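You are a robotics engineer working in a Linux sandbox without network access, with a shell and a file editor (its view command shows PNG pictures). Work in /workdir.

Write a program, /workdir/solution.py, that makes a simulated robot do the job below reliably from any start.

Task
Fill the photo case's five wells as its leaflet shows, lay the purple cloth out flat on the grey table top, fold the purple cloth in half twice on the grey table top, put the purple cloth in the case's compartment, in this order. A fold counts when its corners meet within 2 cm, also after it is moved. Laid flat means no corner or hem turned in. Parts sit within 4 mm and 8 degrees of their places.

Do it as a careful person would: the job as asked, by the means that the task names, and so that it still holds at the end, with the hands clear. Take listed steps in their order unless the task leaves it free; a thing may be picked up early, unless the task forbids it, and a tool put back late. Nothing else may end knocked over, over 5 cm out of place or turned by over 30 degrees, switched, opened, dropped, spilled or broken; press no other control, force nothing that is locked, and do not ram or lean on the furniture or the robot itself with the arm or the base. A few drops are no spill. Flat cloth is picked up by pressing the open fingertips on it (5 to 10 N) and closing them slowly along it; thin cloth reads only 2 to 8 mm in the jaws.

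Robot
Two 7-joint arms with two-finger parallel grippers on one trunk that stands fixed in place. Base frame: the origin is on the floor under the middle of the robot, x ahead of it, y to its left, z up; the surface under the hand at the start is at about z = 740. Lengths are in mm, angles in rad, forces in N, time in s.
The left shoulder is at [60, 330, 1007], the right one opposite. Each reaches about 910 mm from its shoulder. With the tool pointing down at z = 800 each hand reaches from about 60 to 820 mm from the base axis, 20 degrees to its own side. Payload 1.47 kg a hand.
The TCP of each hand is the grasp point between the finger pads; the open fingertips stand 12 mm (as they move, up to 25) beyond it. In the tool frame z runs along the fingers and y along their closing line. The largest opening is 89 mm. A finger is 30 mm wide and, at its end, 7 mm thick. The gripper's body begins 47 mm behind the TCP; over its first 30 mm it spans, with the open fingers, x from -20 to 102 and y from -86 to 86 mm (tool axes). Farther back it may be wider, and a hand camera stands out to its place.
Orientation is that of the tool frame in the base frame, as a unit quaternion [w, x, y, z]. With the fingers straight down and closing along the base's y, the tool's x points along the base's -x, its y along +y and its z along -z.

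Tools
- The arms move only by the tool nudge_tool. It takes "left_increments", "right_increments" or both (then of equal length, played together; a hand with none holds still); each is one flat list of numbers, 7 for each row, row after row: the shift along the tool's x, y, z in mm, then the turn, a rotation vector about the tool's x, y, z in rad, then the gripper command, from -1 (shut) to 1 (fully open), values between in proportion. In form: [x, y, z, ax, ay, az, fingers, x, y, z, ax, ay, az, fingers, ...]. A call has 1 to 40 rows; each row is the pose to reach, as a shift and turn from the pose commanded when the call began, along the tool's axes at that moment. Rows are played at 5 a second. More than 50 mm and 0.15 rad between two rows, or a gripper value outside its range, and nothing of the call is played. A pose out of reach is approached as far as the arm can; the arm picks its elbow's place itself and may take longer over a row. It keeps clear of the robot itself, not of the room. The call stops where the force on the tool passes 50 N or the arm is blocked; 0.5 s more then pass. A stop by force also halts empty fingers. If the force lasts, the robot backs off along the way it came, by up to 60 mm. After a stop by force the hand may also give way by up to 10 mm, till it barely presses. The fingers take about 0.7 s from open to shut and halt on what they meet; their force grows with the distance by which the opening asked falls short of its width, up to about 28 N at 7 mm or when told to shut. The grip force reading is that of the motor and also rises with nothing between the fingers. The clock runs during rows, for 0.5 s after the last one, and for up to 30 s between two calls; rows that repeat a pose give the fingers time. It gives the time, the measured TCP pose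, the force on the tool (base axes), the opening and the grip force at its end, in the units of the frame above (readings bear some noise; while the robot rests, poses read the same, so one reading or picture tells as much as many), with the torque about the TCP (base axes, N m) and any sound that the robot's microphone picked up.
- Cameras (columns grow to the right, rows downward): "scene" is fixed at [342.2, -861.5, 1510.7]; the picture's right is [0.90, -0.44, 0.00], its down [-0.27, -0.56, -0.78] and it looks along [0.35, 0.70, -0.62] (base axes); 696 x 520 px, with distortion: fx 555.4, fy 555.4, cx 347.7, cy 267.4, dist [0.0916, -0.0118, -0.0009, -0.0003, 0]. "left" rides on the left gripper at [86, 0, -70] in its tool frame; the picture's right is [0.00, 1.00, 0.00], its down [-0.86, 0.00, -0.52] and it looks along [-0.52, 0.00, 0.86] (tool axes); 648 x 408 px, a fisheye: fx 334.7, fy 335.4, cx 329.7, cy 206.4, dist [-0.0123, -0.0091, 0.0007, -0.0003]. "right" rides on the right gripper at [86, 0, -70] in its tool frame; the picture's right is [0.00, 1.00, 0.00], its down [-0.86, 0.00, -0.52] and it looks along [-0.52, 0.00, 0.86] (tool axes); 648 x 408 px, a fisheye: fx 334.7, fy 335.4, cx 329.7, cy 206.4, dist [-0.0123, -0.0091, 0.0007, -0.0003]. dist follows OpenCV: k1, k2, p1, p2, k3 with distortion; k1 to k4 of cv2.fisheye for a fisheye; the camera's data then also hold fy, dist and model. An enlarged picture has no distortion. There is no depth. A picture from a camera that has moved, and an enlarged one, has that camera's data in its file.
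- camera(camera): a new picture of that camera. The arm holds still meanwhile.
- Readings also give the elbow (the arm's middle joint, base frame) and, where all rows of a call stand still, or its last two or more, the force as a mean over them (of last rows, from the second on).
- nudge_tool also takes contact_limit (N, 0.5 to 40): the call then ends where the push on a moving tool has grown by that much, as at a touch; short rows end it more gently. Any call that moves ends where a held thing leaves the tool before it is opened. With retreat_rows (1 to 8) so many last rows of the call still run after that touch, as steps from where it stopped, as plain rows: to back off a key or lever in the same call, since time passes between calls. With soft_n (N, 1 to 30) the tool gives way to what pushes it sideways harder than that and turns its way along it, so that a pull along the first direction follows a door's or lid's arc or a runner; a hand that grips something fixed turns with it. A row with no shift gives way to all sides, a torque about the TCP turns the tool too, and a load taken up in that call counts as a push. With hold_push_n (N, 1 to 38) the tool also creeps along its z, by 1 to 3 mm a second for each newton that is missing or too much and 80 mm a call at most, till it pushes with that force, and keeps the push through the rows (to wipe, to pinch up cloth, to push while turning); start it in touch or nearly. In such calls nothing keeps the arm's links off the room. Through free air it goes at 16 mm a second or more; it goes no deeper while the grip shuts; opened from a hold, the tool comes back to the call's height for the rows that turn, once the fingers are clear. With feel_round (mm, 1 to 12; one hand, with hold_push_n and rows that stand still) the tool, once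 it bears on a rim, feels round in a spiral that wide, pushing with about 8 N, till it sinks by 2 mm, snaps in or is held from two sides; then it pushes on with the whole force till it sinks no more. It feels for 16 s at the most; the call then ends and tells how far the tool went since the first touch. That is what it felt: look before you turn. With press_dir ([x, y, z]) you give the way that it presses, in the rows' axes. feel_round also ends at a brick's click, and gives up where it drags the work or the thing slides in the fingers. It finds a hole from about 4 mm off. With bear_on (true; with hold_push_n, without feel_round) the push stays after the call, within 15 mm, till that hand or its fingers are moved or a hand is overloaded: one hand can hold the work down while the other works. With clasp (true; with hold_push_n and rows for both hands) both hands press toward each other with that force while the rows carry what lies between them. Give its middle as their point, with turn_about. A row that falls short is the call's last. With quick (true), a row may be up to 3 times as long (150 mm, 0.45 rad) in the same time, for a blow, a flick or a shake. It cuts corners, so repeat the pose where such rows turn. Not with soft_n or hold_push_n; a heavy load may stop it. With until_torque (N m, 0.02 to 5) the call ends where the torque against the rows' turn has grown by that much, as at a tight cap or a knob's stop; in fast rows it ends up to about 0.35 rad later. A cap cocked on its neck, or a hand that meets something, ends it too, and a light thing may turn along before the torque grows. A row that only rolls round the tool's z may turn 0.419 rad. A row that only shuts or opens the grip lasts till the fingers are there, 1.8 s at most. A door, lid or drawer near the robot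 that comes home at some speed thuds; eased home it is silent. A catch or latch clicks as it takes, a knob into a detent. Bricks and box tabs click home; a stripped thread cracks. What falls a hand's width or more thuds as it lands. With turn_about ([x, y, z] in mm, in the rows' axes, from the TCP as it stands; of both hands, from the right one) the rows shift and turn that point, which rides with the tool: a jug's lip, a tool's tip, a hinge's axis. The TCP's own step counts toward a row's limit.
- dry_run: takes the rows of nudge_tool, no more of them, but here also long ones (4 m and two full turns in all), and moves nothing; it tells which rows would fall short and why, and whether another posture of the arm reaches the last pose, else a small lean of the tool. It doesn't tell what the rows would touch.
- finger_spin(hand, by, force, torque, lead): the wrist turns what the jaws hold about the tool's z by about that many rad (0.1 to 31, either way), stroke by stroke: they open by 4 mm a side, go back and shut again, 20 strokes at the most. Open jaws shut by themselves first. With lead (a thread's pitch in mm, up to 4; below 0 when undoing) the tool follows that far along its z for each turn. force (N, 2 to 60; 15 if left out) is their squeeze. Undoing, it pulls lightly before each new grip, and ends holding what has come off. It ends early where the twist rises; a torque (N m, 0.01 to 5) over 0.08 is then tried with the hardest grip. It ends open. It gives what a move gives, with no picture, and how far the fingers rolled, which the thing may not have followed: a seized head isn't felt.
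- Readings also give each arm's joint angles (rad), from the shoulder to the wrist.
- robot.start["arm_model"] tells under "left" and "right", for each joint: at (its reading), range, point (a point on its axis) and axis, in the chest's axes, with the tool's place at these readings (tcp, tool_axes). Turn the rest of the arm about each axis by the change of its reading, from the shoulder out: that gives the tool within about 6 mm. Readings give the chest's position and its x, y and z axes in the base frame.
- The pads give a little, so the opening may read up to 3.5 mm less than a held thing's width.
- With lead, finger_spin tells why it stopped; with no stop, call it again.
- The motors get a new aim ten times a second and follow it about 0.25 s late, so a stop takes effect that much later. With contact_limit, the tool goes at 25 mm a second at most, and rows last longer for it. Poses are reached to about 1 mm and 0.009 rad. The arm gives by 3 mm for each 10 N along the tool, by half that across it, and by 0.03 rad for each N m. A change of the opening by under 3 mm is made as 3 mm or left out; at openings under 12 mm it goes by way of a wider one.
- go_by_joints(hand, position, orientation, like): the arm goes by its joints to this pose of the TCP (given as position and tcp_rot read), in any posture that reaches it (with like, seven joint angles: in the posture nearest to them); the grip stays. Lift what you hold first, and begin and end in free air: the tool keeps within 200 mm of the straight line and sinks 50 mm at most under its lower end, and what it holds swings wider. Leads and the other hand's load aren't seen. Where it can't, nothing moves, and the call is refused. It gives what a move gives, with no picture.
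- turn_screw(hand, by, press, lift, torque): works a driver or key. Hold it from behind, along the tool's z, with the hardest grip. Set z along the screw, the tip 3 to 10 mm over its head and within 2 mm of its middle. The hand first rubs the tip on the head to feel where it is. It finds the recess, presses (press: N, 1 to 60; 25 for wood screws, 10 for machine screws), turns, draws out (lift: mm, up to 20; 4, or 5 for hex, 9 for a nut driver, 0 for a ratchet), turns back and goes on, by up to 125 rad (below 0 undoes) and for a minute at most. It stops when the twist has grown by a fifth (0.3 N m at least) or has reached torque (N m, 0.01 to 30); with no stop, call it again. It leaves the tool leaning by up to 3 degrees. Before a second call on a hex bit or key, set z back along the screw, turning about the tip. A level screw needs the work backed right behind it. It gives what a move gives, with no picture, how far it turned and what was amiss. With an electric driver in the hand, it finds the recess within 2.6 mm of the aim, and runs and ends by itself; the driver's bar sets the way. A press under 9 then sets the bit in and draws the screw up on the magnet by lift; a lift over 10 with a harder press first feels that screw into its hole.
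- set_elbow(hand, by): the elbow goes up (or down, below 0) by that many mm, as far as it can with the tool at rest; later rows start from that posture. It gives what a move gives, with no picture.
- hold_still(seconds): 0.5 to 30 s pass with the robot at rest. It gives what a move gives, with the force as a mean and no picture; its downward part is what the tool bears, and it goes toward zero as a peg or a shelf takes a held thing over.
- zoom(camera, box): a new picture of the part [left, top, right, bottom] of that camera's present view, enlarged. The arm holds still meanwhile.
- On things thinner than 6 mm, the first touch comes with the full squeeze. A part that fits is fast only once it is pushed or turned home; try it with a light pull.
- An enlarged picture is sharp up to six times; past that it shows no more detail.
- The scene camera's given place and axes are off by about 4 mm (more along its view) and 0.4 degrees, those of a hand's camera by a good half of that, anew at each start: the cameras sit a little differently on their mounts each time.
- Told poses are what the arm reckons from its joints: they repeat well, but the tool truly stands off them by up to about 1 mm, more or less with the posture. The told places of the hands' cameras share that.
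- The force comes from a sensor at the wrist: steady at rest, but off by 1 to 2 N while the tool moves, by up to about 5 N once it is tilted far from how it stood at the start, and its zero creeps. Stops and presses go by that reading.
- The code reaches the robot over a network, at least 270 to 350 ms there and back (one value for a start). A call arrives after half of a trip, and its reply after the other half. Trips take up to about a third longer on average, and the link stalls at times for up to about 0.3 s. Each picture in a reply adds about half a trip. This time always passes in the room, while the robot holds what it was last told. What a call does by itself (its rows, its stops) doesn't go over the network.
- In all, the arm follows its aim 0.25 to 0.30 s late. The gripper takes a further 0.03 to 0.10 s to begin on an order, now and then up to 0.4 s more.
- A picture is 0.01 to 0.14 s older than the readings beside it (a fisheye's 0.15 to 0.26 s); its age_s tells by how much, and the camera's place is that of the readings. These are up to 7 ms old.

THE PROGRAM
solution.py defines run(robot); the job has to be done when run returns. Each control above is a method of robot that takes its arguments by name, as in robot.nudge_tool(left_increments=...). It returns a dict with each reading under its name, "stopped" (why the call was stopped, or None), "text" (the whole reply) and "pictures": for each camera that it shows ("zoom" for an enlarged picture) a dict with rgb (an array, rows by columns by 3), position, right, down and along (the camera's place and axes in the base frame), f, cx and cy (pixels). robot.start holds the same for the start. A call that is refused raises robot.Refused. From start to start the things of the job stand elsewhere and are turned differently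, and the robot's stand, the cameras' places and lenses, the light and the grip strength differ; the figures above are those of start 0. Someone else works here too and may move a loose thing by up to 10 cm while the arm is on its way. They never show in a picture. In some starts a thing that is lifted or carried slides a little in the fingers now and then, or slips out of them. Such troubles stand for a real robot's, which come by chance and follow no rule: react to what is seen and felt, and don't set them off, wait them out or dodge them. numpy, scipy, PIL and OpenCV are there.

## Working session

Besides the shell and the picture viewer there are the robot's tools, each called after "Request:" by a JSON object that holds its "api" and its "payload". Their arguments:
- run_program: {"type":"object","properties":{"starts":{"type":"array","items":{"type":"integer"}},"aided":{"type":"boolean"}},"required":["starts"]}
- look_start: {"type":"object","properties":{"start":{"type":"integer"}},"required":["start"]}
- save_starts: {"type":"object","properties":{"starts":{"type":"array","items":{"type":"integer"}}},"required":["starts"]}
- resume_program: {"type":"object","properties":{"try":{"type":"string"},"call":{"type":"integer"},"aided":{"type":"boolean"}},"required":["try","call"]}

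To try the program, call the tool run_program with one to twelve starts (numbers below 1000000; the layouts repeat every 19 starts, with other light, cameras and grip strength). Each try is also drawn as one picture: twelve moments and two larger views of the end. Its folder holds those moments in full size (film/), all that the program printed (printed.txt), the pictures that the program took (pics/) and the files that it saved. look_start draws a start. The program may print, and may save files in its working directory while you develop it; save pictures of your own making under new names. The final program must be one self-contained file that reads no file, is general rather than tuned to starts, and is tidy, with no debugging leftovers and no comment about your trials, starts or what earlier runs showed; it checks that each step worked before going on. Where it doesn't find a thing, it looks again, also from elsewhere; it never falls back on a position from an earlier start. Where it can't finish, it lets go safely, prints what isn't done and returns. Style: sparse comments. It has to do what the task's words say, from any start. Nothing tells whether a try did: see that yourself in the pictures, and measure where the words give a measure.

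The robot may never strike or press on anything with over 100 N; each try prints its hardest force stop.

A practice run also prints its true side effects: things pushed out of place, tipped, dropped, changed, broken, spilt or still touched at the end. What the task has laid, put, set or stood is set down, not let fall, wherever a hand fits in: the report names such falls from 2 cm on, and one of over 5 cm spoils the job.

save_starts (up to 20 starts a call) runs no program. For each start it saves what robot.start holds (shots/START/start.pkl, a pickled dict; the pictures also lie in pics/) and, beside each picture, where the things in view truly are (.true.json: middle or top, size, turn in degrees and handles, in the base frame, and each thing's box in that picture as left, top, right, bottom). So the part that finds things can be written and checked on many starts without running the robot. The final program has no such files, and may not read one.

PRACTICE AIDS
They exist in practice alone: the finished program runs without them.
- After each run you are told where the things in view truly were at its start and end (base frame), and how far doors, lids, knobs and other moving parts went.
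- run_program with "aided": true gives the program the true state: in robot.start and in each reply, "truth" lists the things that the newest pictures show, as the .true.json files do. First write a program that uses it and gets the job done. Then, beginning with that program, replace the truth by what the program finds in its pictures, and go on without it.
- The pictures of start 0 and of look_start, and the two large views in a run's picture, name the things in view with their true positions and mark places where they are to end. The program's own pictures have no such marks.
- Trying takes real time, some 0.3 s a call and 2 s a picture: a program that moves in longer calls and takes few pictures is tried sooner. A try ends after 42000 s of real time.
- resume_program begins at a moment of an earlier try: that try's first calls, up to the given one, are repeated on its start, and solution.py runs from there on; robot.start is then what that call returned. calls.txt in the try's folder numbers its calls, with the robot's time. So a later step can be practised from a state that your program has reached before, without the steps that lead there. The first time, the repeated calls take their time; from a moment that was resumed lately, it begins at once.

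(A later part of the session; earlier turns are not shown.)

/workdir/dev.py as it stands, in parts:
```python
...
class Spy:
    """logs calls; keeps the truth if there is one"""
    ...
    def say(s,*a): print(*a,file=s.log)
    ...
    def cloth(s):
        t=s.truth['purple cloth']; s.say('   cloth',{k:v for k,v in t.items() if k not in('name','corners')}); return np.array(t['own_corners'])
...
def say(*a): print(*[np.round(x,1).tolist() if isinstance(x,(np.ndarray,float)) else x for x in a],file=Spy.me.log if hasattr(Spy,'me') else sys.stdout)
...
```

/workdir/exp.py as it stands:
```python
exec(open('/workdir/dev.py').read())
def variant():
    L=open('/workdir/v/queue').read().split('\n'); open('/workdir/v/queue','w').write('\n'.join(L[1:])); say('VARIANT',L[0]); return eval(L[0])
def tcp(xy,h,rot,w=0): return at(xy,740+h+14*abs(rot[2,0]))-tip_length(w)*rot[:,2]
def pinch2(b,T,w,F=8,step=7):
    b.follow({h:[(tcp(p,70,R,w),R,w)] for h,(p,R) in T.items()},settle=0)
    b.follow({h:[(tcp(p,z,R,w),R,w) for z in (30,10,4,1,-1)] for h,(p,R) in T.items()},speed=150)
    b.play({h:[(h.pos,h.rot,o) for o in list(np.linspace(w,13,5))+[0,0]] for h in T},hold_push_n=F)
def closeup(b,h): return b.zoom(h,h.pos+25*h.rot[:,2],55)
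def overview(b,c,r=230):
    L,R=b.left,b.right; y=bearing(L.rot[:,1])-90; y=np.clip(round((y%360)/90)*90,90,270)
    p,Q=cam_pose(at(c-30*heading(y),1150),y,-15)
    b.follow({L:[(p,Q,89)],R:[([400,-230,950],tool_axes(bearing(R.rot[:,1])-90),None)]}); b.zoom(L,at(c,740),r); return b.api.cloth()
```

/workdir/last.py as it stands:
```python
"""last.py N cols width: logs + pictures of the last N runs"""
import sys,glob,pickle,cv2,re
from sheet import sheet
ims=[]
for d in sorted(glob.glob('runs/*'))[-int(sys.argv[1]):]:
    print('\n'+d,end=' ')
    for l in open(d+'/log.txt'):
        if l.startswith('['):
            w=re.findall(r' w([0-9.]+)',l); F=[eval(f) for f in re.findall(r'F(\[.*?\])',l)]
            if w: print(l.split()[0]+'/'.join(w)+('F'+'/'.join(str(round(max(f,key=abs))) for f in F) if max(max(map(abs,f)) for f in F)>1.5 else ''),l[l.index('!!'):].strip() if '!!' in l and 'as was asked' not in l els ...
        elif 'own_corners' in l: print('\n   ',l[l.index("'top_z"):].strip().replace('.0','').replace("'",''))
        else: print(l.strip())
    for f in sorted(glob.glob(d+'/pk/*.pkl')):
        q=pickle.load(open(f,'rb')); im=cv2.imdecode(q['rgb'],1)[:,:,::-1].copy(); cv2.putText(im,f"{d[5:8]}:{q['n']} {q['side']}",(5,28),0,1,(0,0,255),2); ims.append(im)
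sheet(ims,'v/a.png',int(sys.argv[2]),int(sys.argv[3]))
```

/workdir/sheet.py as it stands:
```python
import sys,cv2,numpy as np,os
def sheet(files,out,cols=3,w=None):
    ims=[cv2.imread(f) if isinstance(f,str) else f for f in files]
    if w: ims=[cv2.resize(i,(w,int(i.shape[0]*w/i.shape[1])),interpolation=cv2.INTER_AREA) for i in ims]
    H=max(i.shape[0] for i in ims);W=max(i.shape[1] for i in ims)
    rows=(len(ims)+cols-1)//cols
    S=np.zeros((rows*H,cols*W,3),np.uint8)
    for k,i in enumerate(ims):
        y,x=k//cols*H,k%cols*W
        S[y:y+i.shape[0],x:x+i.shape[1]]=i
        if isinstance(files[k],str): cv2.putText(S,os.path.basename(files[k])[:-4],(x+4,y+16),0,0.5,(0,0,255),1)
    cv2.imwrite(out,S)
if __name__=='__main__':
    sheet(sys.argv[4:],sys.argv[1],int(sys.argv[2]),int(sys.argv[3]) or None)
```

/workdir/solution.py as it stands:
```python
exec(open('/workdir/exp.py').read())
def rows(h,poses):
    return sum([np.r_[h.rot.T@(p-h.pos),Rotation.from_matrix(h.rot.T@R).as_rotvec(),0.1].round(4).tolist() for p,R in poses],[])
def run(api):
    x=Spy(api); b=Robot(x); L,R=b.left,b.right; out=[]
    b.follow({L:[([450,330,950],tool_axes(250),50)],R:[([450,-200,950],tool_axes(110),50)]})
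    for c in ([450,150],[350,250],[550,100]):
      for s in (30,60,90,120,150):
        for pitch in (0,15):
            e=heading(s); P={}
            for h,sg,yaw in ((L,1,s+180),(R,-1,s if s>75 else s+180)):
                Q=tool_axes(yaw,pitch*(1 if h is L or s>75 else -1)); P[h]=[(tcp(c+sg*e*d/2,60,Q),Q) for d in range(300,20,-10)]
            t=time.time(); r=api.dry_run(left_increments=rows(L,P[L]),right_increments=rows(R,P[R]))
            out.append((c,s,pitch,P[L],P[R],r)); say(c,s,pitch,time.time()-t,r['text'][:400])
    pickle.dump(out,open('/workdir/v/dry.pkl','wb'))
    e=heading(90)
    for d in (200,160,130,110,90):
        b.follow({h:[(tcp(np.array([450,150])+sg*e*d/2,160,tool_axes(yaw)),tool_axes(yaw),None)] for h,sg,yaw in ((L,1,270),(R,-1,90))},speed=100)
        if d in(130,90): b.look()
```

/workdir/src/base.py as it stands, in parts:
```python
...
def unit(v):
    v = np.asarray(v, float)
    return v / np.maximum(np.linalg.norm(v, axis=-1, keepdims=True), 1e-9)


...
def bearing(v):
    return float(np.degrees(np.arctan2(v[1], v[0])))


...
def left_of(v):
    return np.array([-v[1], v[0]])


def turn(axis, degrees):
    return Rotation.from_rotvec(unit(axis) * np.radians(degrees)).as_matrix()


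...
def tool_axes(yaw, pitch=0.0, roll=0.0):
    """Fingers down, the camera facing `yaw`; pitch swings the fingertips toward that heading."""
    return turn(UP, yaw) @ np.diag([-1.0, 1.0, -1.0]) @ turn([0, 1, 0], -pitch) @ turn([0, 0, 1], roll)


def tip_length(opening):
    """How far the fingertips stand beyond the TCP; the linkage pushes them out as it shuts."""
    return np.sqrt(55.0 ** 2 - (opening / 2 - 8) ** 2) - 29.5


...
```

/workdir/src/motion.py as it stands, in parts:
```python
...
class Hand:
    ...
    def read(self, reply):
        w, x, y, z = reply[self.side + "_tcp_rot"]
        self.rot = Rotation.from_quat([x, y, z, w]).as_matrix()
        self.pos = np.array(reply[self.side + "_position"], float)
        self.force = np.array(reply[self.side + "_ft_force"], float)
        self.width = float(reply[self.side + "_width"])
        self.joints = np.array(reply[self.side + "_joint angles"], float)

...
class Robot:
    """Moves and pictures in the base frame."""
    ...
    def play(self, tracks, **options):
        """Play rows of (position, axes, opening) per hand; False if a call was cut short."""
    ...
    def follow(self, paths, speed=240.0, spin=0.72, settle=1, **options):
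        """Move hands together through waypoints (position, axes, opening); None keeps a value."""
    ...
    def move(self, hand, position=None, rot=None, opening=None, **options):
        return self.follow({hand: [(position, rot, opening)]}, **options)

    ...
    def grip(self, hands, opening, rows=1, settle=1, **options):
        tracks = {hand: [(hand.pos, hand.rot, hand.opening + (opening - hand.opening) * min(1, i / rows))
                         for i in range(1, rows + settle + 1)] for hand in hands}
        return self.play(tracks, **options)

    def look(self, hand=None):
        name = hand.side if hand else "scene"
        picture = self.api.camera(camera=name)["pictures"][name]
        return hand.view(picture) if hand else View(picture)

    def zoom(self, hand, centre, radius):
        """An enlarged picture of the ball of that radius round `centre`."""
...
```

```bash
cd /workdir
cat > v/fold2_exp.py <<'E'
exec(open('/workdir/exp.py').read())
def run(robot):
    x=Spy(robot); b=Robot(x); L,R=b.left,b.right; V=variant()
    if V.get('pre'): b.zoom(L,at([335,310],740),60); b.zoom(L,at([335,-20],740),60); b.zoom(L,at([420,150],740),230)
    src={L:np.array([502,316.]),R:np.array([332,313.])}; dst={L:np.array([505,-15.]),R:np.array([336,-21.])}
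    d=np.array([0,-1.]); e={L:np.array([-1.,0]),R:np.array([1.,0])}; yaw={L:180,R:0}; pit={L:V['pl'],R:V['pr']}
    T={h:(src[h]+V['a']*d+V['b']*e[h],tool_axes(yaw[h],pit[h])) for h in (L,R)}
    b.move(L,tcp(T[L][0],70,T[L][1]),T[L][1],settle=0)
    pinch2(b,T,V['w'])
    paths={}
    for h in (L,R):
        p0=T[h][0]; p1=dst[h]-V['a1']*d+V['b']*e[h]; Q=T[h][1]
        paths[h]=[(tcp(p0+(p1-p0)*(1-np.cos(np.pi*s))/2,V['h1']+115*np.sin(np.pi*s),Q),Q,None) for s in np.linspace(0,1,9)[1:]]
    b.follow({h:p[:3] for h,p in paths.items()},speed=150,settle=0); b.look(R); x.cloth()
    b.follow({h:p[3:] for h,p in paths.items()},speed=150,settle=0); closeup(b,L); closeup(b,R); x.cloth()
    b.grip([L,R],V.get('ro',30),rows=2,settle=0)
    b.follow({h:[(h.pos+at(d*V['wipe'],2),None,None),(h.pos+at(d*V['wipe'],70),None,None)] for h in (L,R)},settle=0,speed=100)
    b.move(R,[400,-230,950],settle=0)
    overview(b,np.array([420,70]),150)
E
cp v/fold2_exp.py solution.py; echo "dict(pre=1,w=60,a=23,b=22,a1=65,pl=20,pr=8,h1=9,wipe=65)" > v/queue
```

```text
(no output)
```

Request:
{"api": "resume_program", "payload": {"try": "011_start8", "call": 54, "aided": true}}

```text
start 8: the program ran to its end; ended at 195 s after 17 calls; force stops 0; side effects: none; picture: runs/019_start8/film.png
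truly, at the start (base frame, mm): orange photo case middle [563.0, -163.0, 753.0], turned 89.0 degrees; puck light middle [625.0, -403.0, 765.0], turned -148.0 degrees; macro lens middle [373.0, -375.0, 768.0], turned -90.0 degrees; ball head middle [455.0, -292.0, 766.0], turned -69.0 degrees; putty pot middle [549.0, -375.0, 767.0], turned -90.0 degrees; lens spray middle [597.0, -299.0, 762.0], turned -177.0 degrees; purple cloth middle [420.0, 127.0, 758.0], its own corners [[447.0, 248.0, 741.0], [481.0, 125.0, 741.0], [297.0, 87.0, 760.0], [389.0, 33.0, 790.0]], 24% lying open; grey table top top [699.0, -10.0, 740.0], turned 90.0 degrees; case's compartment top [507.0, -162.0, 745.0], turned 89.0 degrees; narrow plywood board middle [505.0, -375.0, 744.0], turned -90.0 degrees
truly, at the end (base frame, mm): orange photo case middle [563.0, -163.0, 753.0], turned 89.0 degrees; puck light middle [625.0, -403.0, 765.0], turned -148.0 degrees; macro lens middle [373.0, -375.0, 768.0], turned -90.0 degrees; ball head middle [455.0, -292.0, 766.0], turned -69.0 degrees; putty pot middle [549.0, -375.0, 767.0], turned -90.0 degrees; lens spray middle [597.0, -299.0, 762.0], turned -177.0 degrees; purple cloth middle [428.0, 70.0, 745.0], its own corners [[331.0, 4.0, 744.0], [466.0, 102.0, 745.0], [339.0, 8.0, 768.0], [334.0, 3.0, 745.0]], 24% lying open; grey table top top [699.0, -10.0, 740.0], turned 90.0 degrees; case's compartment top [507.0, -162.0, 745.0], turned 89.0 degrees; narrow plywood board middle [505.0, -375.0, 744.0], turned -90.0 degrees; cross coupler middle [645.0, -535.0, 753.0], turned -45.0 degrees
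```

```bash
cd /workdir; python last.py 1 4 450
```

```text
runs/019_start8 VARIANT dict(pre=1,w=60,a=23,b=22,a1=65,pl=20,pr=8,h1=9,wipe=65)
[4]88.8  [5]59.5/60.8  [6]60.0/61.2F4/3  [7]12.8/12.5F9/8  [8]12.8/12.0  
    top_z: 872, own_corners: [[337, 3, 743], [423, 258, 747], [335, 217, 857], [341, 3, 748]], lies_open: 0.37}
[10]12.8/12.0  
    top_z: 773, own_corners: [[336, 6, 743], [458, 118, 745], [336, 49, 760], [340, 6, 748]], lies_open: 0.24}
[13]30.0/30.5  [14]30.0/30.5  [15]30.5  [16]88.5/30.5  
    top_z: 769, own_corners: [[331, 4, 744], [466, 102, 745], [339, 8, 768], [334, 3, 745]], lies_open: 0.24}
```

View /workdir/v/a.png

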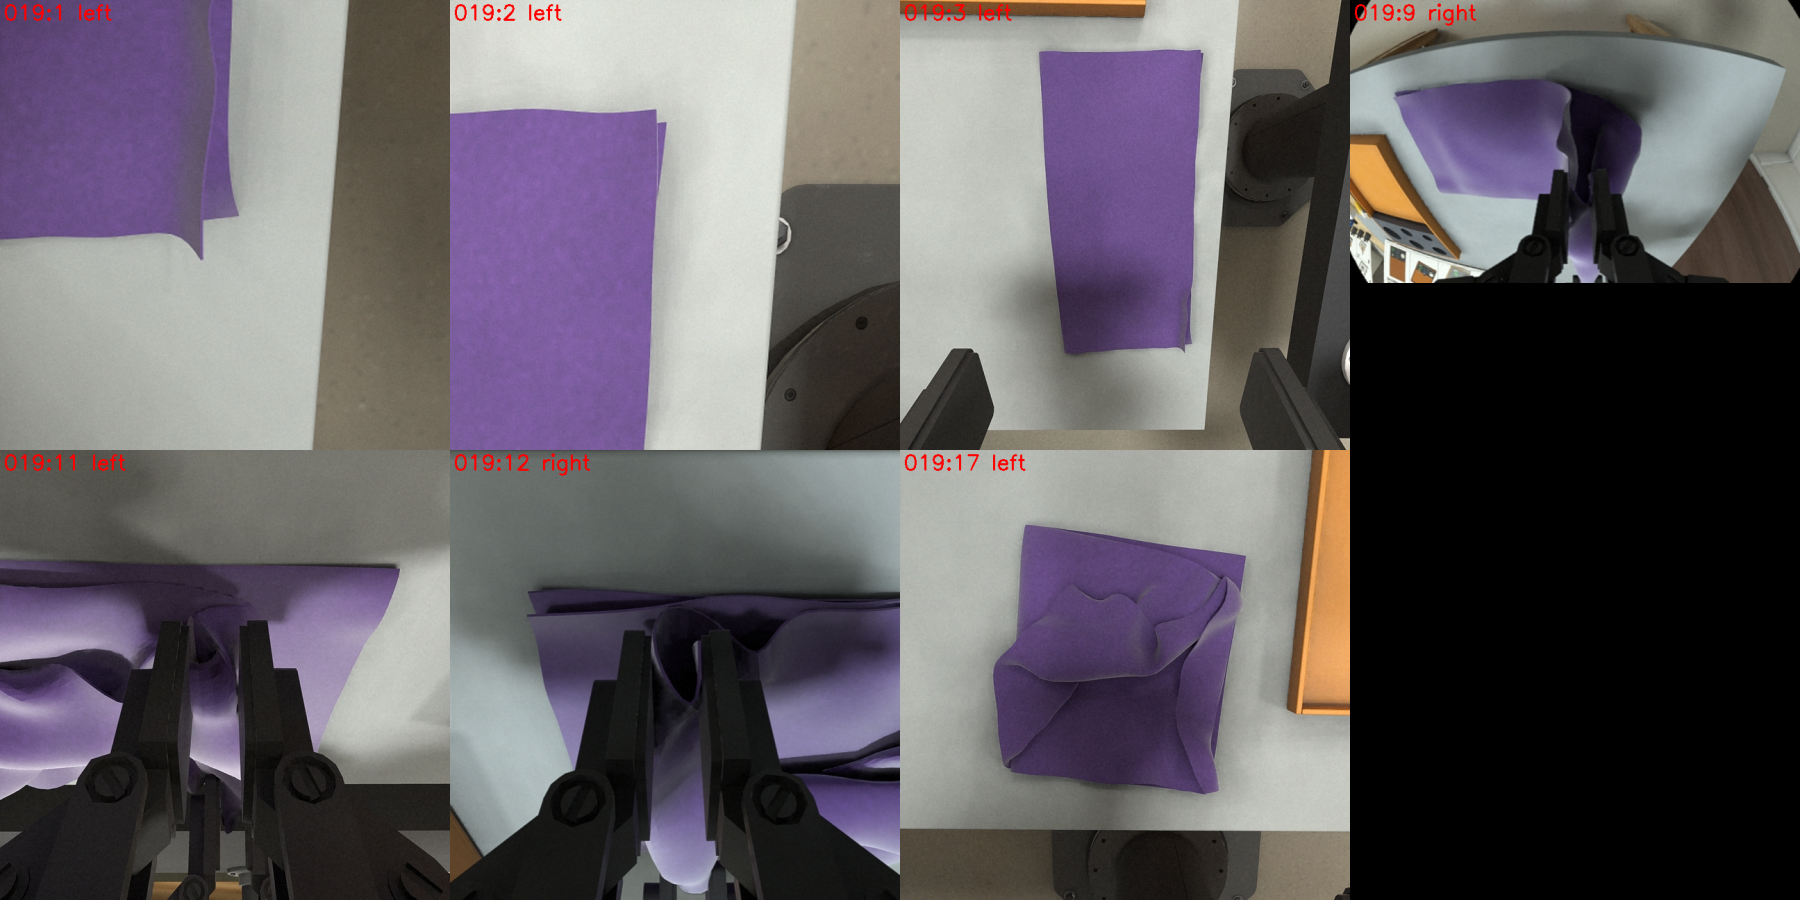

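```bash
cd /workdir && cut -c1-300 runs/019*/log.txt | sed -n 5,12p; cut -c1-300 runs/011*/log.txt | sed -n 1,8p; sed -n 58,64p runs/019*/calls.txt | cut -c1-600; ls runs/019*
```

```text
[4] {left: 12} real=5.2/10 t=167.4 L[487.3,293.1,837.6] F[-0.4,0.1,-0.3] w88.8 q[-0.8,0.5,1.0,2.0,-0.4,1.2,0.4]
[5] {left: 12, right: 12} real=6.0/16 t=171.2 L[487.7,292.5,834.7] F[-0.2,0.0,-0.7] w59.5 q[-0.8,0.5,1.0,2.0,-0.4,1.2,0.4] R[351.5,290.0,834.4] F[0.5,0.0,-0.3] w60.8 q[1.2,0.8,-0.1,1.2,-0.0,1.0,-1.9]
[6] {left: 7, right: 7} real=12.9/29 t=173.6 L[487.9,292.5,765.3] F[-1.4,0.1,4.5] w60.0 q[-0.7,0.6,0.9,2.0,-0.5,1.1,0.4] R[351.4,290.7,764.4] F[0.8,-0.1,2.7] w61.2 q[1.2,1.0,-0.1,1.2,-0.1,0.9,-1.9]
[7] {left: 7, right: 7, hold_push_n: 8} real=37.5/67 t=177.7 L[489.3,291.6,768.5] F[-1.4,-0.1,9.1] w12.8 q[-0.7,0.6,0.9,2.0,-0.5,1.1,0.4] R[352.8,292.2,768.5] F[1.5,0.2,8.1] w12.5 q[1.2,0.9,-0.1,1.2,-0.1,0.9,-1.9]
[8] {left: 6, right: 6} real=22.3/89 t=180.6 L[488.7,220.5,879.3] F[0.1,0.4,-0.6] w12.8 q[-0.7,0.5,1.0,1.9,-0.3,1.3,0.5] R[351.6,212.6,875.2] F[0.5,0.0,-0.4] w12.0 q[1.2,0.5,-0.1,1.6,-0.1,1.0,-2.0]
[9] camera {camera: right} real=3.9/93
   cloth {'centre': [421.0, 150.0, 770.0], 'top_z': 872.0, 'own_corners': [[337.0, 3.0, 743.0], [423.0, 258.0, 747.0], [335.0, 217.0, 857.0], [341.0, 3.0, 748.0]], 'lies_open': 0.37}
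[10] {left: 10, right: 10} real=19.6/112 t=184.0 L[491.7,49.8,776.7] F[-0.4,0.2,0.4] w12.8 q[-0.2,0.9,0.9,1.7,-0.5,1.2,0.8] R[354.0,43.8,775.7] F[0.5,-0.2,-0.2] w12.0 q[1.1,0.3,-0.2,2.3,-0.1,0.5,-2.1]
VARIANT dict(a=18,b=20,w=50,yaw=(90,270),dy=(0,0),a1=55,wipe=60,ro=30)
   cloth {'centre': [492.0, 153.0, 742.0], 'top_z': 753.0, 'own_corners': [[324.0, -17.0, 745.0], [312.0, 305.0, 741.0], [651.0, 328.0, 741.0], [664.0, -9.0, 741.0]], 'lies_open': 0.95}
[1] {left: 20, right: 20} real=9.1/9 t=137.1 L[619.7,288.1,860.9] F[-0.2,0.3,-0.4] w54.8 q[-0.8,0.8,1.2,1.7,-0.8,1.2,-0.7] R[622.5,-8.6,848.5] F[0.3,0.1,-0.1] w49.5 q[0.7,0.8,-0.3,1.3,0.2,1.1,-1.1]
[2] {left: 2, right: 2} real=2.2/11 t=138.6 L[634.7,307.4,833.5] F[-0.2,0.1,-0.2] w50.5 q[-0.9,0.9,1.2,1.7,-0.9,1.2,-1.0] R[645.4,10.1,832.8] F[0.4,0.3,-0.5] w49.5 q[0.7,0.9,-0.3,1.1,0.2,1.1,-1.2]
[3] {left: 7, right: 7} real=7.0/18 t=140.8 L[634.5,307.2,763.4] F[-0.7,0.5,3.9] w50.8 q[-0.8,1.0,1.1,1.7,-1.0,1.1,-0.9] R[646.5,10.7,764.0] F[-0.2,-0.1,3.0] w50.0 q[0.7,1.0,-0.3,1.2,0.2,1.0,-1.2]
[4] {left: 7, right: 7, hold_push_n: 8} real=65.6/84 t=149.3 L[635.8,306.0,765.2] F[-0.1,0.6,8.5] w2.5 q[-0.8,1.0,1.1,1.7,-1.0,1.1,-0.9] R[648.0,11.9,766.0] F[-0.2,-0.7,7.9] w3.2 q[0.7,1.0,-0.3,1.2,0.2,1.0,-1.2]
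[5] {left: 10, right: 10} real=20.9/105 t=152.2 L[448.6,301.8,871.3] F[-0.4,-0.2,-0.2] w2.5 q[-1.6,0.7,1.8,2.4,-0.8,1.1,-0.9] R[458.9,-2.2,868.6] F[0.0,0.4,-0.5] w2.5 q[0.9,0.3,-0.3,2.0,0.1,0.9,-1.0]
[6] camera {camera: left} real=3.8/109
58 167.4 s nudge_tool
59 171.2 s nudge_tool
60 173.6 s nudge_tool
61 177.7 s nudge_tool
62 180.6 s nudge_tool
63 180.9 s camera
64 184.0 s nudge_tool
calls.txt
film
film.png
log.txt
pics
pk
printed.txt
solution.py
```

```bash
cd /workdir && cat > v/pinch2_exp.py <<'E'
exec(open('/workdir/exp.py').read())
def run(robot):
    x=Spy(robot); b=Robot(x); L,R=b.left,b.right; V=variant()
    src=np.array([336,-21.]); d=np.array([0,1.]); e=np.array([1.,0]); w=V['w']
    p=src+V['a']*d+V['b']*e
    Q=turn([1,0,0],V['roll'])@tool_axes(0)
    b.follow({R:[(tcp(p,70,Q,w),Q,w)]},settle=0)
    dz=(w/2+7)*np.sin(np.radians(V['roll']))
    b.follow({R:[(tcp(p,z+dz,Q,w),Q,w) for z in (30,10,4,1,-1)]},speed=150)
    closeup(b,R)
    for seq in V['seq']:
        b.play({R:[(R.pos,R.rot,o) for o in seq]},hold_push_n=V['F']); say('z',R.pos[2]+(tip_length(R.width)-1.3)*Q[2,2]-740,'gf',x.state['right_grasp_force'],x.state['right_moment'])
        closeup(b,R); x.cloth()
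    b.move(R,R.pos+[0,20,60],speed=100); closeup(b,R); x.cloth()
E
cp v/pinch2_exp.py solution.py; cat > v/queue <<'E'
dict(w=60,a=25,b=20,roll=6,F=8,seq=[[60,52,44],[36,28],[20,13,0,0]])
dict(w=60,a=25,b=20,roll=0,F=8,seq=[[60,52,44],[36,28],[20,13,0,0]])
E
```

```text
(no output)
```

Request:
{"api": "resume_program", "payload": {"try": "011_start8", "call": 54, "aided": true}}

```text
start 8: the program ran to its end; ended at 183 s after 11 calls; force stops 0; side effects: pk cloth is still touched; picture: runs/020_start8/film.png
truly, at the start (base frame, mm): orange photo case middle [563.0, -163.0, 753.0], turned 89.0 degrees; puck light middle [625.0, -403.0, 765.0], turned -148.0 degrees; macro lens middle [373.0, -375.0, 768.0], turned -90.0 degrees; ball head middle [455.0, -292.0, 766.0], turned -69.0 degrees; putty pot middle [549.0, -375.0, 767.0], turned -90.0 degrees; lens spray middle [597.0, -299.0, 762.0], turned -177.0 degrees; purple cloth middle [420.0, 127.0, 758.0], its own corners [[447.0, 248.0, 741.0], [481.0, 125.0, 741.0], [297.0, 87.0, 760.0], [389.0, 33.0, 790.0]], 24% lying open; grey table top top [699.0, -10.0, 740.0], turned 90.0 degrees; case's compartment top [507.0, -162.0, 745.0], turned 89.0 degrees; narrow plywood board middle [505.0, -375.0, 744.0], turned -90.0 degrees
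truly, at the end (base frame, mm): orange photo case middle [563.0, -163.0, 753.0], turned 89.0 degrees; puck light middle [625.0, -403.0, 765.0], turned -148.0 degrees; macro lens middle [373.0, -375.0, 768.0], turned -90.0 degrees; ball head middle [455.0, -292.0, 766.0], turned -69.0 degrees; putty pot middle [549.0, -375.0, 767.0], turned -90.0 degrees; lens spray middle [597.0, -299.0, 762.0], turned -177.0 degrees; purple cloth middle [412.0, 151.0, 747.0], its own corners [[331.0, -9.0, 742.0], [326.0, 312.0, 741.0], [339.0, 316.0, 760.0], [338.0, 24.0, 801.0]], 49% lying open; grey table top top [699.0, -10.0, 740.0], turned 90.0 degrees; case's compartment top [507.0, -162.0, 745.0], turned 89.0 degrees; narrow plywood board middle [505.0, -375.0, 744.0], turned -90.0 degrees
```

Request:
{"api": "resume_program", "payload": {"try": "011_start8", "call": 54, "aided": true}}

```text
start 8: the program ran to its end; ended at 183 s after 11 calls; force stops 0; side effects: pk cloth is still touched; picture: runs/021_start8/film.png
truly, at the start (base frame, mm): orange photo case middle [563.0, -163.0, 753.0], turned 89.0 degrees; puck light middle [625.0, -403.0, 765.0], turned -148.0 degrees; macro lens middle [373.0, -375.0, 768.0], turned -90.0 degrees; ball head middle [455.0, -292.0, 766.0], turned -69.0 degrees; putty pot middle [549.0, -375.0, 767.0], turned -90.0 degrees; lens spray middle [597.0, -299.0, 762.0], turned -177.0 degrees; purple cloth middle [420.0, 127.0, 758.0], its own corners [[447.0, 248.0, 741.0], [481.0, 125.0, 741.0], [297.0, 87.0, 760.0], [389.0, 33.0, 790.0]], 24% lying open; grey table top top [699.0, -10.0, 740.0], turned 90.0 degrees; case's compartment top [507.0, -162.0, 745.0], turned 89.0 degrees; narrow plywood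 board middle [505.0, -375.0, 744.0], turned -90.0 degrees
truly, at the end (base frame, mm): orange photo case middle [563.0, -163.0, 753.0], turned 89.0 degrees; puck light middle [625.0, -403.0, 765.0], turned -148.0 degrees; macro lens middle [373.0, -375.0, 768.0], turned -90.0 degrees; ball head middle [455.0, -292.0, 766.0], turned -69.0 degrees; putty pot middle [549.0, -375.0, 767.0], turned -90.0 degrees; lens spray middle [597.0, -299.0, 762.0], turned -177.0 degrees; purple cloth middle [406.0, 138.0, 754.0], its own corners [[339.0, 23.0, 801.0], [316.0, 293.0, 741.0], [324.0, 295.0, 758.0], [341.0, 23.0, 816.0]], 43% lying open; grey table top top [699.0, -10.0, 740.0], turned 90.0 degrees; case's compartment top [507.0, -162.0, 745.0], turned 89.0 degrees; narrow plywood board middle [505.0, -375.0, 744.0], turned -90.0 degrees
```

```bash
cd /workdir; python last.py 2 5 380
```

```text
runs/020_start8 VARIANT dict(w=60,a=25,b=20,roll=6,F=8,seq=[[60,52,44],[36,28],[20,13,0,0]])
[1]60.0  [2]60.0  [4]44.8F6  z 3.9 gf 2.6 [-0.22, 0.13, 0.05]

    top_z: 760, own_corners: [[334, -19, 743], [326, 312, 741], [340, 316, 760], [339, -18, 748]], lies_open: 0.5}
[6]28.5F6  z 3.0 gf 2.5 [-0.18, 0.08, 0.04]

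    top_z: 760, own_corners: [[334, -10, 743], [326, 312, 741], [339, 316, 760], [339, -10, 747]], lies_open: 0.49}
[8]2.8F8  z 2.2 gf 3.5 [-0.01, 0.03, -0.01]

    top_z: 759, own_corners: [[337, 4, 740], [326, 312, 741], [338, 316, 759], [339, 5, 745]], lies_open: 0.48}
[10]2.5  
    top_z: 816, own_corners: [[331, -9, 742], [326, 312, 741], [339, 316, 760], [338, 24, 801]], lies_open: 0.49}

runs/021_start8 VARIANT dict(w=60,a=25,b=20,roll=0,F=8,seq=[[60,52,44],[36,28],[20,13,0,0]])
[1]60.0  [2]60.8F4  [4]44.0F10  z 2.4 gf 2.4 [0.35, 0.06, -0.01]

    top_z: 759, own_corners: [[338, -14, 748], [326, 311, 741], [336, 314, 759], [340, -14, 749]], lies_open: 0.5}
[6]27.2F8  z 2.7 gf 1.8 [0.2, 0.05, -0.03]

    top_z: 768, own_corners: [[343, -6, 746], [322, 304, 741], [331, 307, 758], [340, -6, 753]], lies_open: 0.49}
[8]4.8F7  z 2.8 gf 3.0 [0.07, 0.06, -0.01]

    top_z: 777, own_corners: [[342, 4, 745], [316, 293, 741], [322, 295, 756], [343, 3, 761]], lies_open: 0.47}
[10]2.8  
    top_z: 832, own_corners: [[339, 23, 801], [316, 293, 741], [324, 295, 758], [341, 23, 817]], lies_open: 0.43}
```

View /workdir/v/a.png

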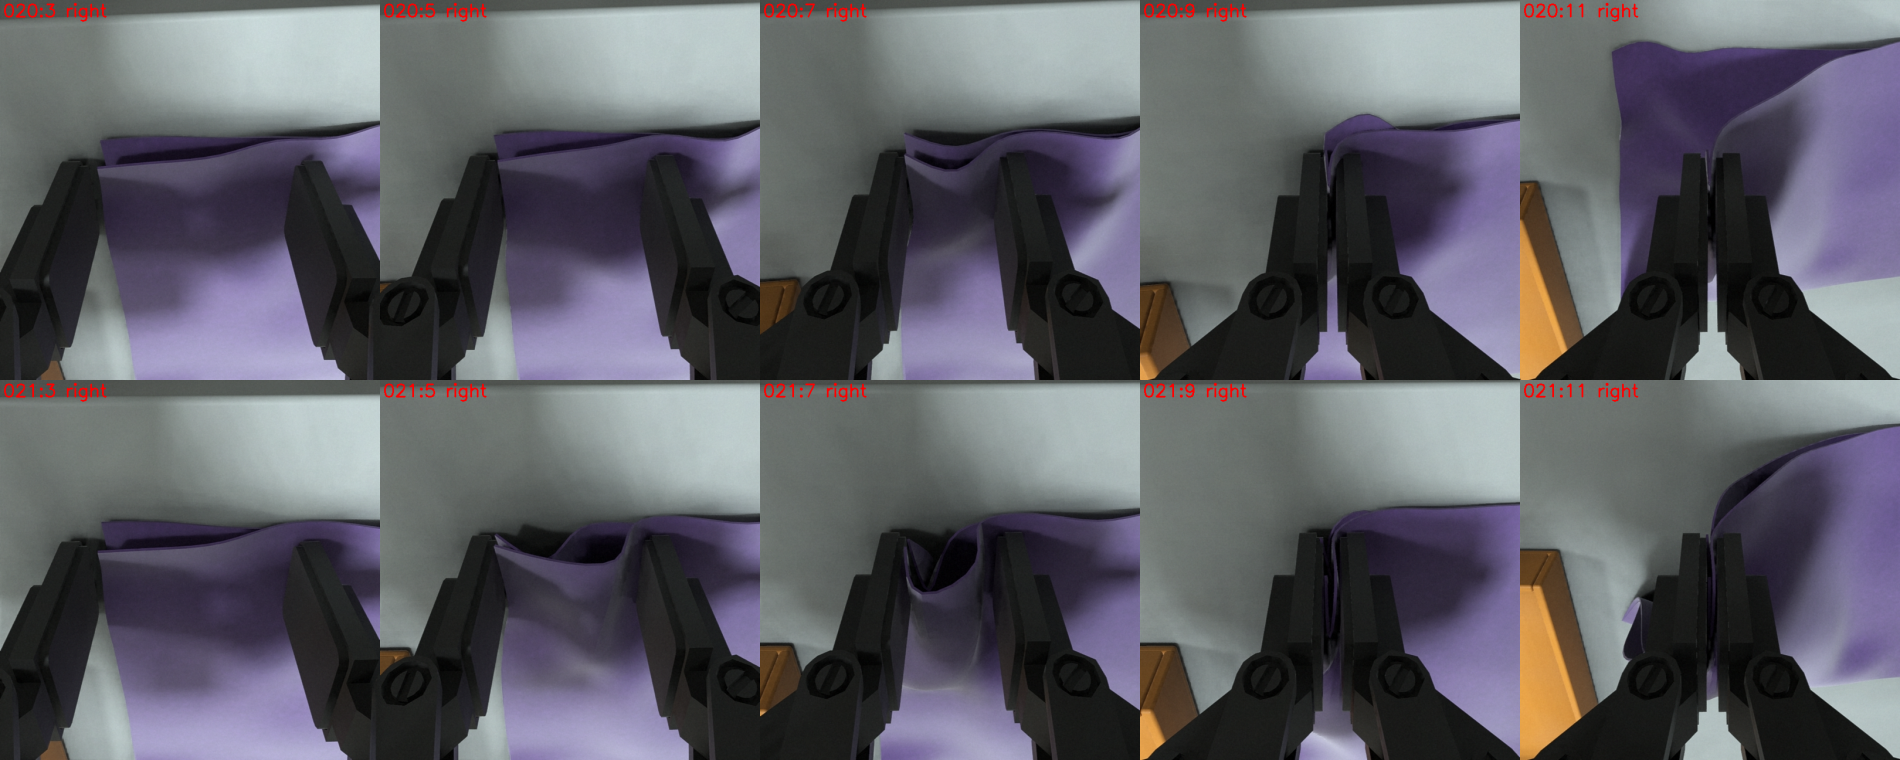

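```bash
cd /workdir
python - <<'E'
s=open('exp.py').read()
s=s.replace("list(np.linspace(w,13,5))+[0,0]] for h in T},hold_push_n=F)","""list(np.linspace(w,16,5))+[0,0]] for h in T},hold_push_n=F)
    say('gf',[b.api.state[h.side+'_grasp_force'] for h in T])
    bad=[h for h in T if h.width>8]
    if bad: b.play({h:[(h.pos,h.rot,o) for o in (h.width+4,0,0)] for h in bad}); say('gf again',[b.api.state[h.side+'_grasp_force'] for h in T])""")
open('exp.py','w').write(s)
E
cat > v/fold2_exp.py <<'E'
exec(open('/workdir/exp.py').read())
def run(robot):
    x=Spy(robot); b=Robot(x); L,R=b.left,b.right; V=variant()
    dst={L:np.array([502,316.]),R:np.array([328,313.])}; src={L:np.array([505,-15.]),R:np.array([336,-21.])}
    d=np.array([0,1.]); e={L:np.array([-1.,0]),R:np.array([1.,0])}; yaw={L:180,R:0}; pit={L:V['pl'],R:V['pr']}
    T={h:(src[h]+V['a']*d+V['b']*e[h],tool_axes(yaw[h],pit[h])) for h in (L,R)}
    b.move(L,tcp(T[L][0],70,T[L][1]),T[L][1],settle=0)
    pinch2(b,T,V['w']); x.cloth()
    paths={}
    for h in (L,R):
        p0=T[h][0]; p1=dst[h]-V['a1']*d+V['b']*e[h]; Q=T[h][1]
        paths[h]=[(tcp(p0+(p1-p0)*(1-np.cos(np.pi*s))/2,V['h1']+115*np.sin(np.pi*s),Q),Q,None) for s in np.linspace(0,1,9)[1:]]
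    b.follow({h:p[:5] for h,p in paths.items()},speed=150,settle=0); b.look(R); x.cloth()
    b.follow({h:p[5:] for h,p in paths.items()},speed=150,settle=0); closeup(b,L); closeup(b,R); x.cloth()
    b.grip([L,R],V.get('ro',30),rows=2,settle=0); closeup(b,L); closeup(b,R)
    P={h:h.pos for h in (L,R)}
    for k in range(2):
        b.follow({h:[(P[h]+at(d*s,z),None,None) for s,z in [(0,40),(0,2)][:2*k]+[(V['wipe'],2),(V['wipe'],40)]] for h in (L,R)},settle=0,speed=100)
        closeup(b,L); closeup(b,R); x.cloth()
    b.move(R,[400,-230,950],settle=0)
    overview(b,np.array([420,220]),150)
E
cp v/fold2_exp.py solution.py; echo "dict(w=60,a=25,b=20,a1=66,pl=20,pr=5,h1=9,wipe=80)" > v/queue
```

```text
(no output)
```

Request:
{"api": "resume_program", "payload": {"try": "011_start8", "call": 54, "aided": true}}

```text
start 8: the program ran to its end; ended at 213 s after 22 calls; force stops 0; side effects: none; picture: runs/022_start8/film.png
truly, at the start (base frame, mm): orange photo case middle [563.0, -163.0, 753.0], turned 89.0 degrees; puck light middle [625.0, -403.0, 765.0], turned -148.0 degrees; macro lens middle [373.0, -375.0, 768.0], turned -90.0 degrees; ball head middle [455.0, -292.0, 766.0], turned -69.0 degrees; putty pot middle [549.0, -375.0, 767.0], turned -90.0 degrees; lens spray middle [597.0, -299.0, 762.0], turned -177.0 degrees; purple cloth middle [420.0, 127.0, 758.0], its own corners [[447.0, 248.0, 741.0], [481.0, 125.0, 741.0], [297.0, 87.0, 760.0], [389.0, 33.0, 790.0]], 24% lying open; grey table top top [699.0, -10.0, 740.0], turned 90.0 degrees; case's compartment top [507.0, -162.0, 745.0], turned 89.0 degrees; narrow plywood board middle [505.0, -375.0, 744.0], turned -90.0 degrees
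truly, at the end (base frame, mm): orange photo case middle [563.0, -163.0, 753.0], turned 89.0 degrees; puck light middle [625.0, -403.0, 765.0], turned -148.0 degrees; macro lens middle [373.0, -375.0, 768.0], turned -90.0 degrees; ball head middle [455.0, -292.0, 766.0], turned -69.0 degrees; putty pot middle [549.0, -375.0, 767.0], turned -90.0 degrees; lens spray middle [597.0, -299.0, 762.0], turned -177.0 degrees; purple cloth middle [423.0, 233.0, 743.0], its own corners [[340.0, 313.0, 748.0], [348.0, 298.0, 741.0], [350.0, 299.0, 741.0], [330.0, 324.0, 743.0]], 30% lying open; grey table top top [699.0, -10.0, 740.0], turned 90.0 degrees; case's compartment top [507.0, -162.0, 745.0], turned 89.0 degrees; narrow plywood board middle [505.0, -375.0, 744.0], turned -90.0 degrees; cross coupler middle [645.0, -535.0, 753.0], turned -45.0 degrees
```

```bash
cd /workdir; python last.py 1 5 380
```

```text
runs/022_start8 VARIANT dict(w=60,a=25,b=20,a1=66,pl=20,pr=5,h1=9,wipe=80)
[1]88.8  [2]59.5/60.0  [3]60.0/60.5F4/4  [4]3.5/14.0F8/8  gf [19.9, 19.8]
[5]14.0  gf again [20.1, 19.6]

    top_z: 768, own_corners: [[343, 4, 750], [347, 293, 741], [360, 297, 760], [339, 1, 746]], lies_open: 0.46}
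[6]3.2/13.5F-2/2  
    top_z: 874, own_corners: [[341, 165, 843], [347, 294, 741], [360, 297, 760], [332, 164, 851]], lies_open: 0.26}
[8]3.2/13.5F-2/2  
    top_z: 773, own_corners: [[346, 231, 744], [348, 296, 741], [350, 298, 748], [331, 240, 753]], lies_open: 0.24}
[11]29.5/30.0  [14]29.5/30.0  
    top_z: 775, own_corners: [[343, 253, 760], [348, 297, 741], [350, 299, 741], [331, 324, 743]], lies_open: 0.29}
[17]29.5/30.0  
    top_z: 758, own_corners: [[340, 313, 748], [348, 298, 741], [350, 299, 741], [330, 324, 743]], lies_open: 0.3}
[20]30.0  [21]88.8/30.0  
    top_z: 758, own_corners: [[340, 313, 748], [348, 298, 741], [350, 299, 741], [330, 324, 743]], lies_open: 0.3}
```

View /workdir/v/a.png

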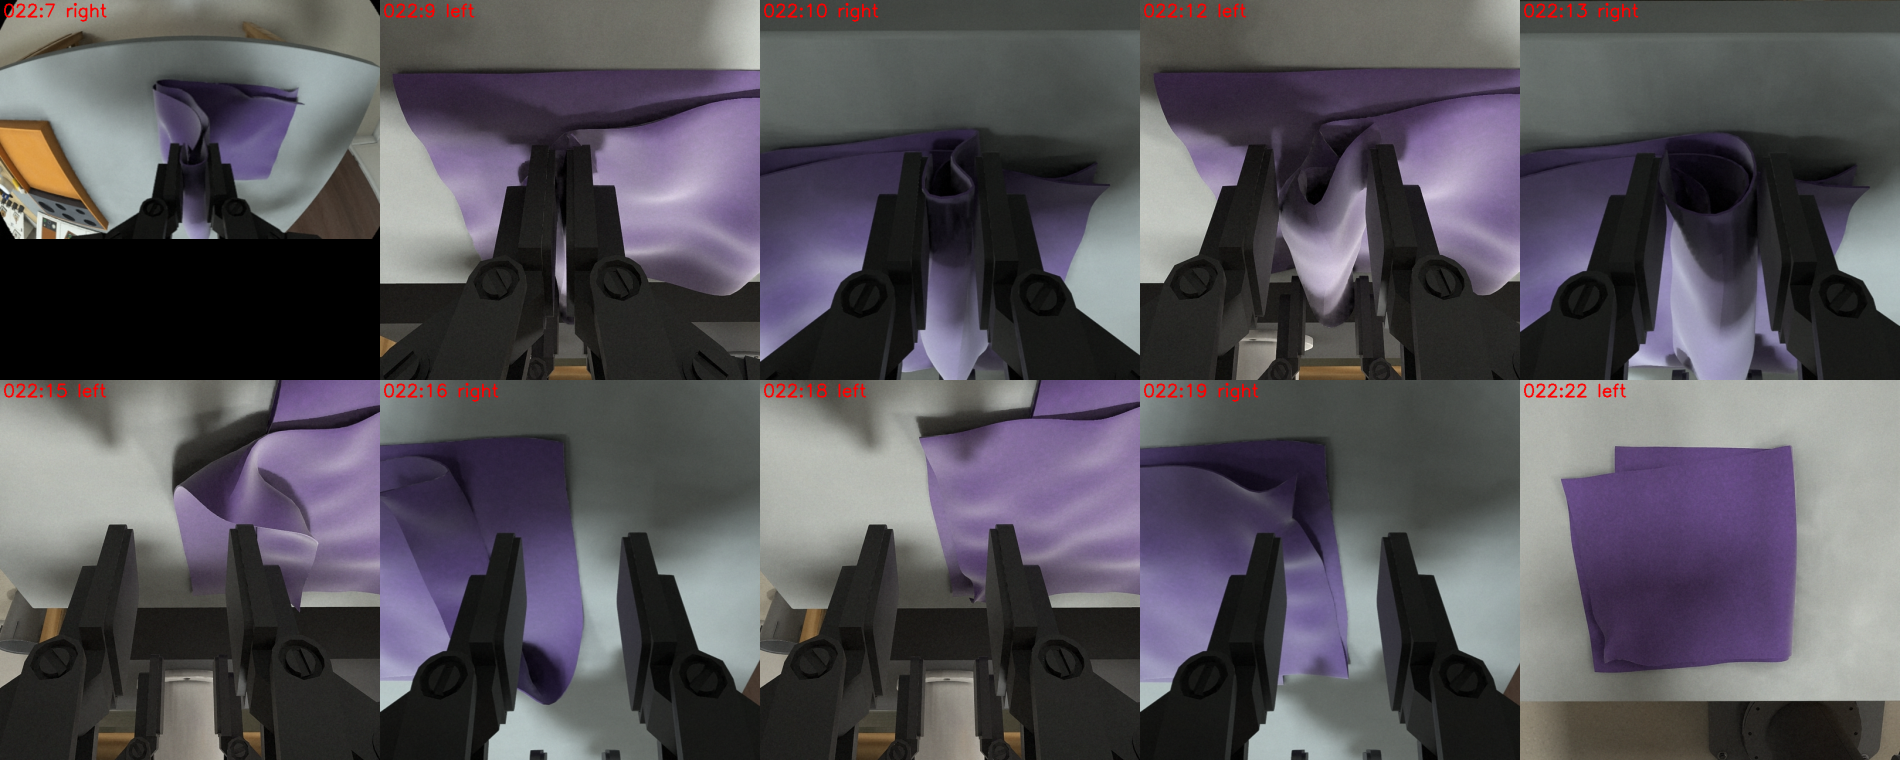

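```bash
cd /workdir
python - <<'E'
s=open('exp.py').read()
i=s.index("    say('gf'"); j=s.index("def closeup")
s=s[:i]+s[j:]
s+='''
def draglay(b,hands,ends,rots,d,hang,extra,h1=4,speed=150,pics=()):
    """ends: xy of tips when laid"""
    prof=[(hang+extra,hang+20),(hang+extra-50,hang-25),(hang-30,hang-35),(0,h1)]
    P={h:[(tcp(ends[h]-d*s,z,rots[h]),rots[h],None) for s,z in prof] for h in hands}
    b.follow({h:[(h.pos+[0,0,hang+20],None,None),P[h][0]] for h in hands},speed=speed,settle=3); b.api.cloth()
    for h in pics: b.look(h)
    b.follow({h:P[h][1:] for h in hands},speed=speed,settle=0); b.api.cloth()
'''
open('exp.py','w').write(s)
E
cat > v/mid1_exp.py <<'E'
exec(open('/workdir/exp.py').read())
def run(robot):
    x=Spy(robot); b=Robot(x); L,R=b.left,b.right; V=variant()
    C=x.cloth()[:,:2]; mid={L:(C[1]+C[2])/2,R:(C[0]+C[3])/2}; e=unit(mid[L]-mid[R]); yaw=bearing(e)
    T={L:(mid[L]-V['b']*e+[V['off'],0],tool_axes(yaw+180)),R:(mid[R]+V['b']*e+[V['off'],0],tool_axes(yaw+180))}
    pinch2(b,T,V['w']); closeup(b,L); closeup(b,R); x.cloth()
    d=-left_of(e)
    draglay(b,[L,R],{h:T[h][0]+d*50 for h in T},{h:T[h][1] for h in T},d,150,50,pics=(L,None))
    b.grip([L,R],30,rows=2,settle=0); closeup(b,L)
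    b.follow({h:[(h.pos+[0,0,90],None,None)] for h in T},settle=0,speed=150)
    overview(b,np.array([470,150]),210)
E
cp v/mid1_exp.py solution.py; cat > v/queue <<'E'
dict(w=46,b=22,off=0)
dict(w=60,b=22,off=5)
E
```

```text
(no output)
```

Request:
{"api": "resume_program", "payload": {"try": "007_start8", "call": 42, "aided": true}}

```text
start 8: the program ran to its end; ended at 163 s after 14 calls; force stops 0; side effects: none; picture: runs/023_start8/film.png
truly, at the start (base frame, mm): orange photo case middle [563.0, -163.0, 753.0], turned 89.0 degrees; puck light middle [625.0, -403.0, 765.0], turned -148.0 degrees; macro lens middle [373.0, -375.0, 768.0], turned -90.0 degrees; ball head middle [455.0, -292.0, 766.0], turned -69.0 degrees; putty pot middle [549.0, -375.0, 767.0], turned -90.0 degrees; lens spray middle [597.0, -299.0, 762.0], turned -177.0 degrees; purple cloth middle [420.0, 127.0, 758.0], its own corners [[447.0, 248.0, 741.0], [481.0, 125.0, 741.0], [297.0, 87.0, 760.0], [389.0, 33.0, 790.0]], 24% lying open; grey table top top [699.0, -10.0, 740.0], turned 90.0 degrees; case's compartment top [507.0, -162.0, 745.0], turned 89.0 degrees; narrow plywood board middle [505.0, -375.0, 744.0], turned -90.0 degrees
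truly, at the end (base frame, mm): orange photo case middle [563.0, -163.0, 753.0], turned 89.0 degrees; puck light middle [625.0, -403.0, 765.0], turned -148.0 degrees; macro lens middle [373.0, -375.0, 768.0], turned -90.0 degrees; ball head middle [455.0, -292.0, 766.0], turned -69.0 degrees; putty pot middle [549.0, -375.0, 767.0], turned -90.0 degrees; lens spray middle [597.0, -299.0, 762.0], turned -177.0 degrees; purple cloth middle [466.0, 154.0, 742.0], its own corners [[389.0, -22.0, 744.0], [384.0, 305.0, 741.0], [387.0, 321.0, 741.0], [397.0, -18.0, 741.0]], 50% lying open; grey table top top [699.0, -10.0, 740.0], turned 90.0 degrees; case's compartment top [507.0, -162.0, 745.0], turned 89.0 degrees; narrow plywood board middle [505.0, -375.0, 744.0], turned -90.0 degrees; cross coupler middle [645.0, -535.0, 753.0], turned -45.0 degrees
```

Request:
{"api": "resume_program", "payload": {"try": "007_start8", "call": 42, "aided": true}}

```text
start 8: the program ran to its end; ended at 163 s after 14 calls; force stops 0; side effects: none; picture: runs/024_start8/film.png
truly, at the start (base frame, mm): orange photo case middle [563.0, -163.0, 753.0], turned 89.0 degrees; puck light middle [625.0, -403.0, 765.0], turned -148.0 degrees; macro lens middle [373.0, -375.0, 768.0], turned -90.0 degrees; ball head middle [455.0, -292.0, 766.0], turned -69.0 degrees; putty pot middle [549.0, -375.0, 767.0], turned -90.0 degrees; lens spray middle [597.0, -299.0, 762.0], turned -177.0 degrees; purple cloth middle [420.0, 127.0, 758.0], its own corners [[447.0, 248.0, 741.0], [481.0, 125.0, 741.0], [297.0, 87.0, 760.0], [389.0, 33.0, 790.0]], 24% lying open; grey table top top [699.0, -10.0, 740.0], turned 90.0 degrees; case's compartment top [507.0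, -162.0, 745.0], turned 89.0 degrees; narrow plywood board middle [505.0, -375.0, 744.0], turned -90.0 degrees
truly, at the end (base frame, mm): orange photo case middle [563.0, -163.0, 753.0], turned 89.0 degrees; puck light middle [625.0, -403.0, 765.0], turned -148.0 degrees; macro lens middle [373.0, -375.0, 768.0], turned -90.0 degrees; ball head middle [455.0, -292.0, 766.0], turned -69.0 degrees; putty pot middle [549.0, -375.0, 767.0], turned -90.0 degrees; lens spray middle [597.0, -299.0, 762.0], turned -177.0 degrees; purple cloth middle [476.0, 149.0, 742.0], its own corners [[406.0, -30.0, 743.0], [381.0, 306.0, 741.0], [387.0, 310.0, 741.0], [422.0, -27.0, 741.0]], 49% lying open; grey table top top [699.0, -10.0, 740.0], turned 90.0 degrees; case's compartment top [507.0, -162.0, 745.0], turned 89.0 degrees; narrow plywood board middle [505.0, -375.0, 744.0], turned -90.0 degrees; cross coupler middle [645.0, -535.0, 753.0], turned -45.0 degrees
```

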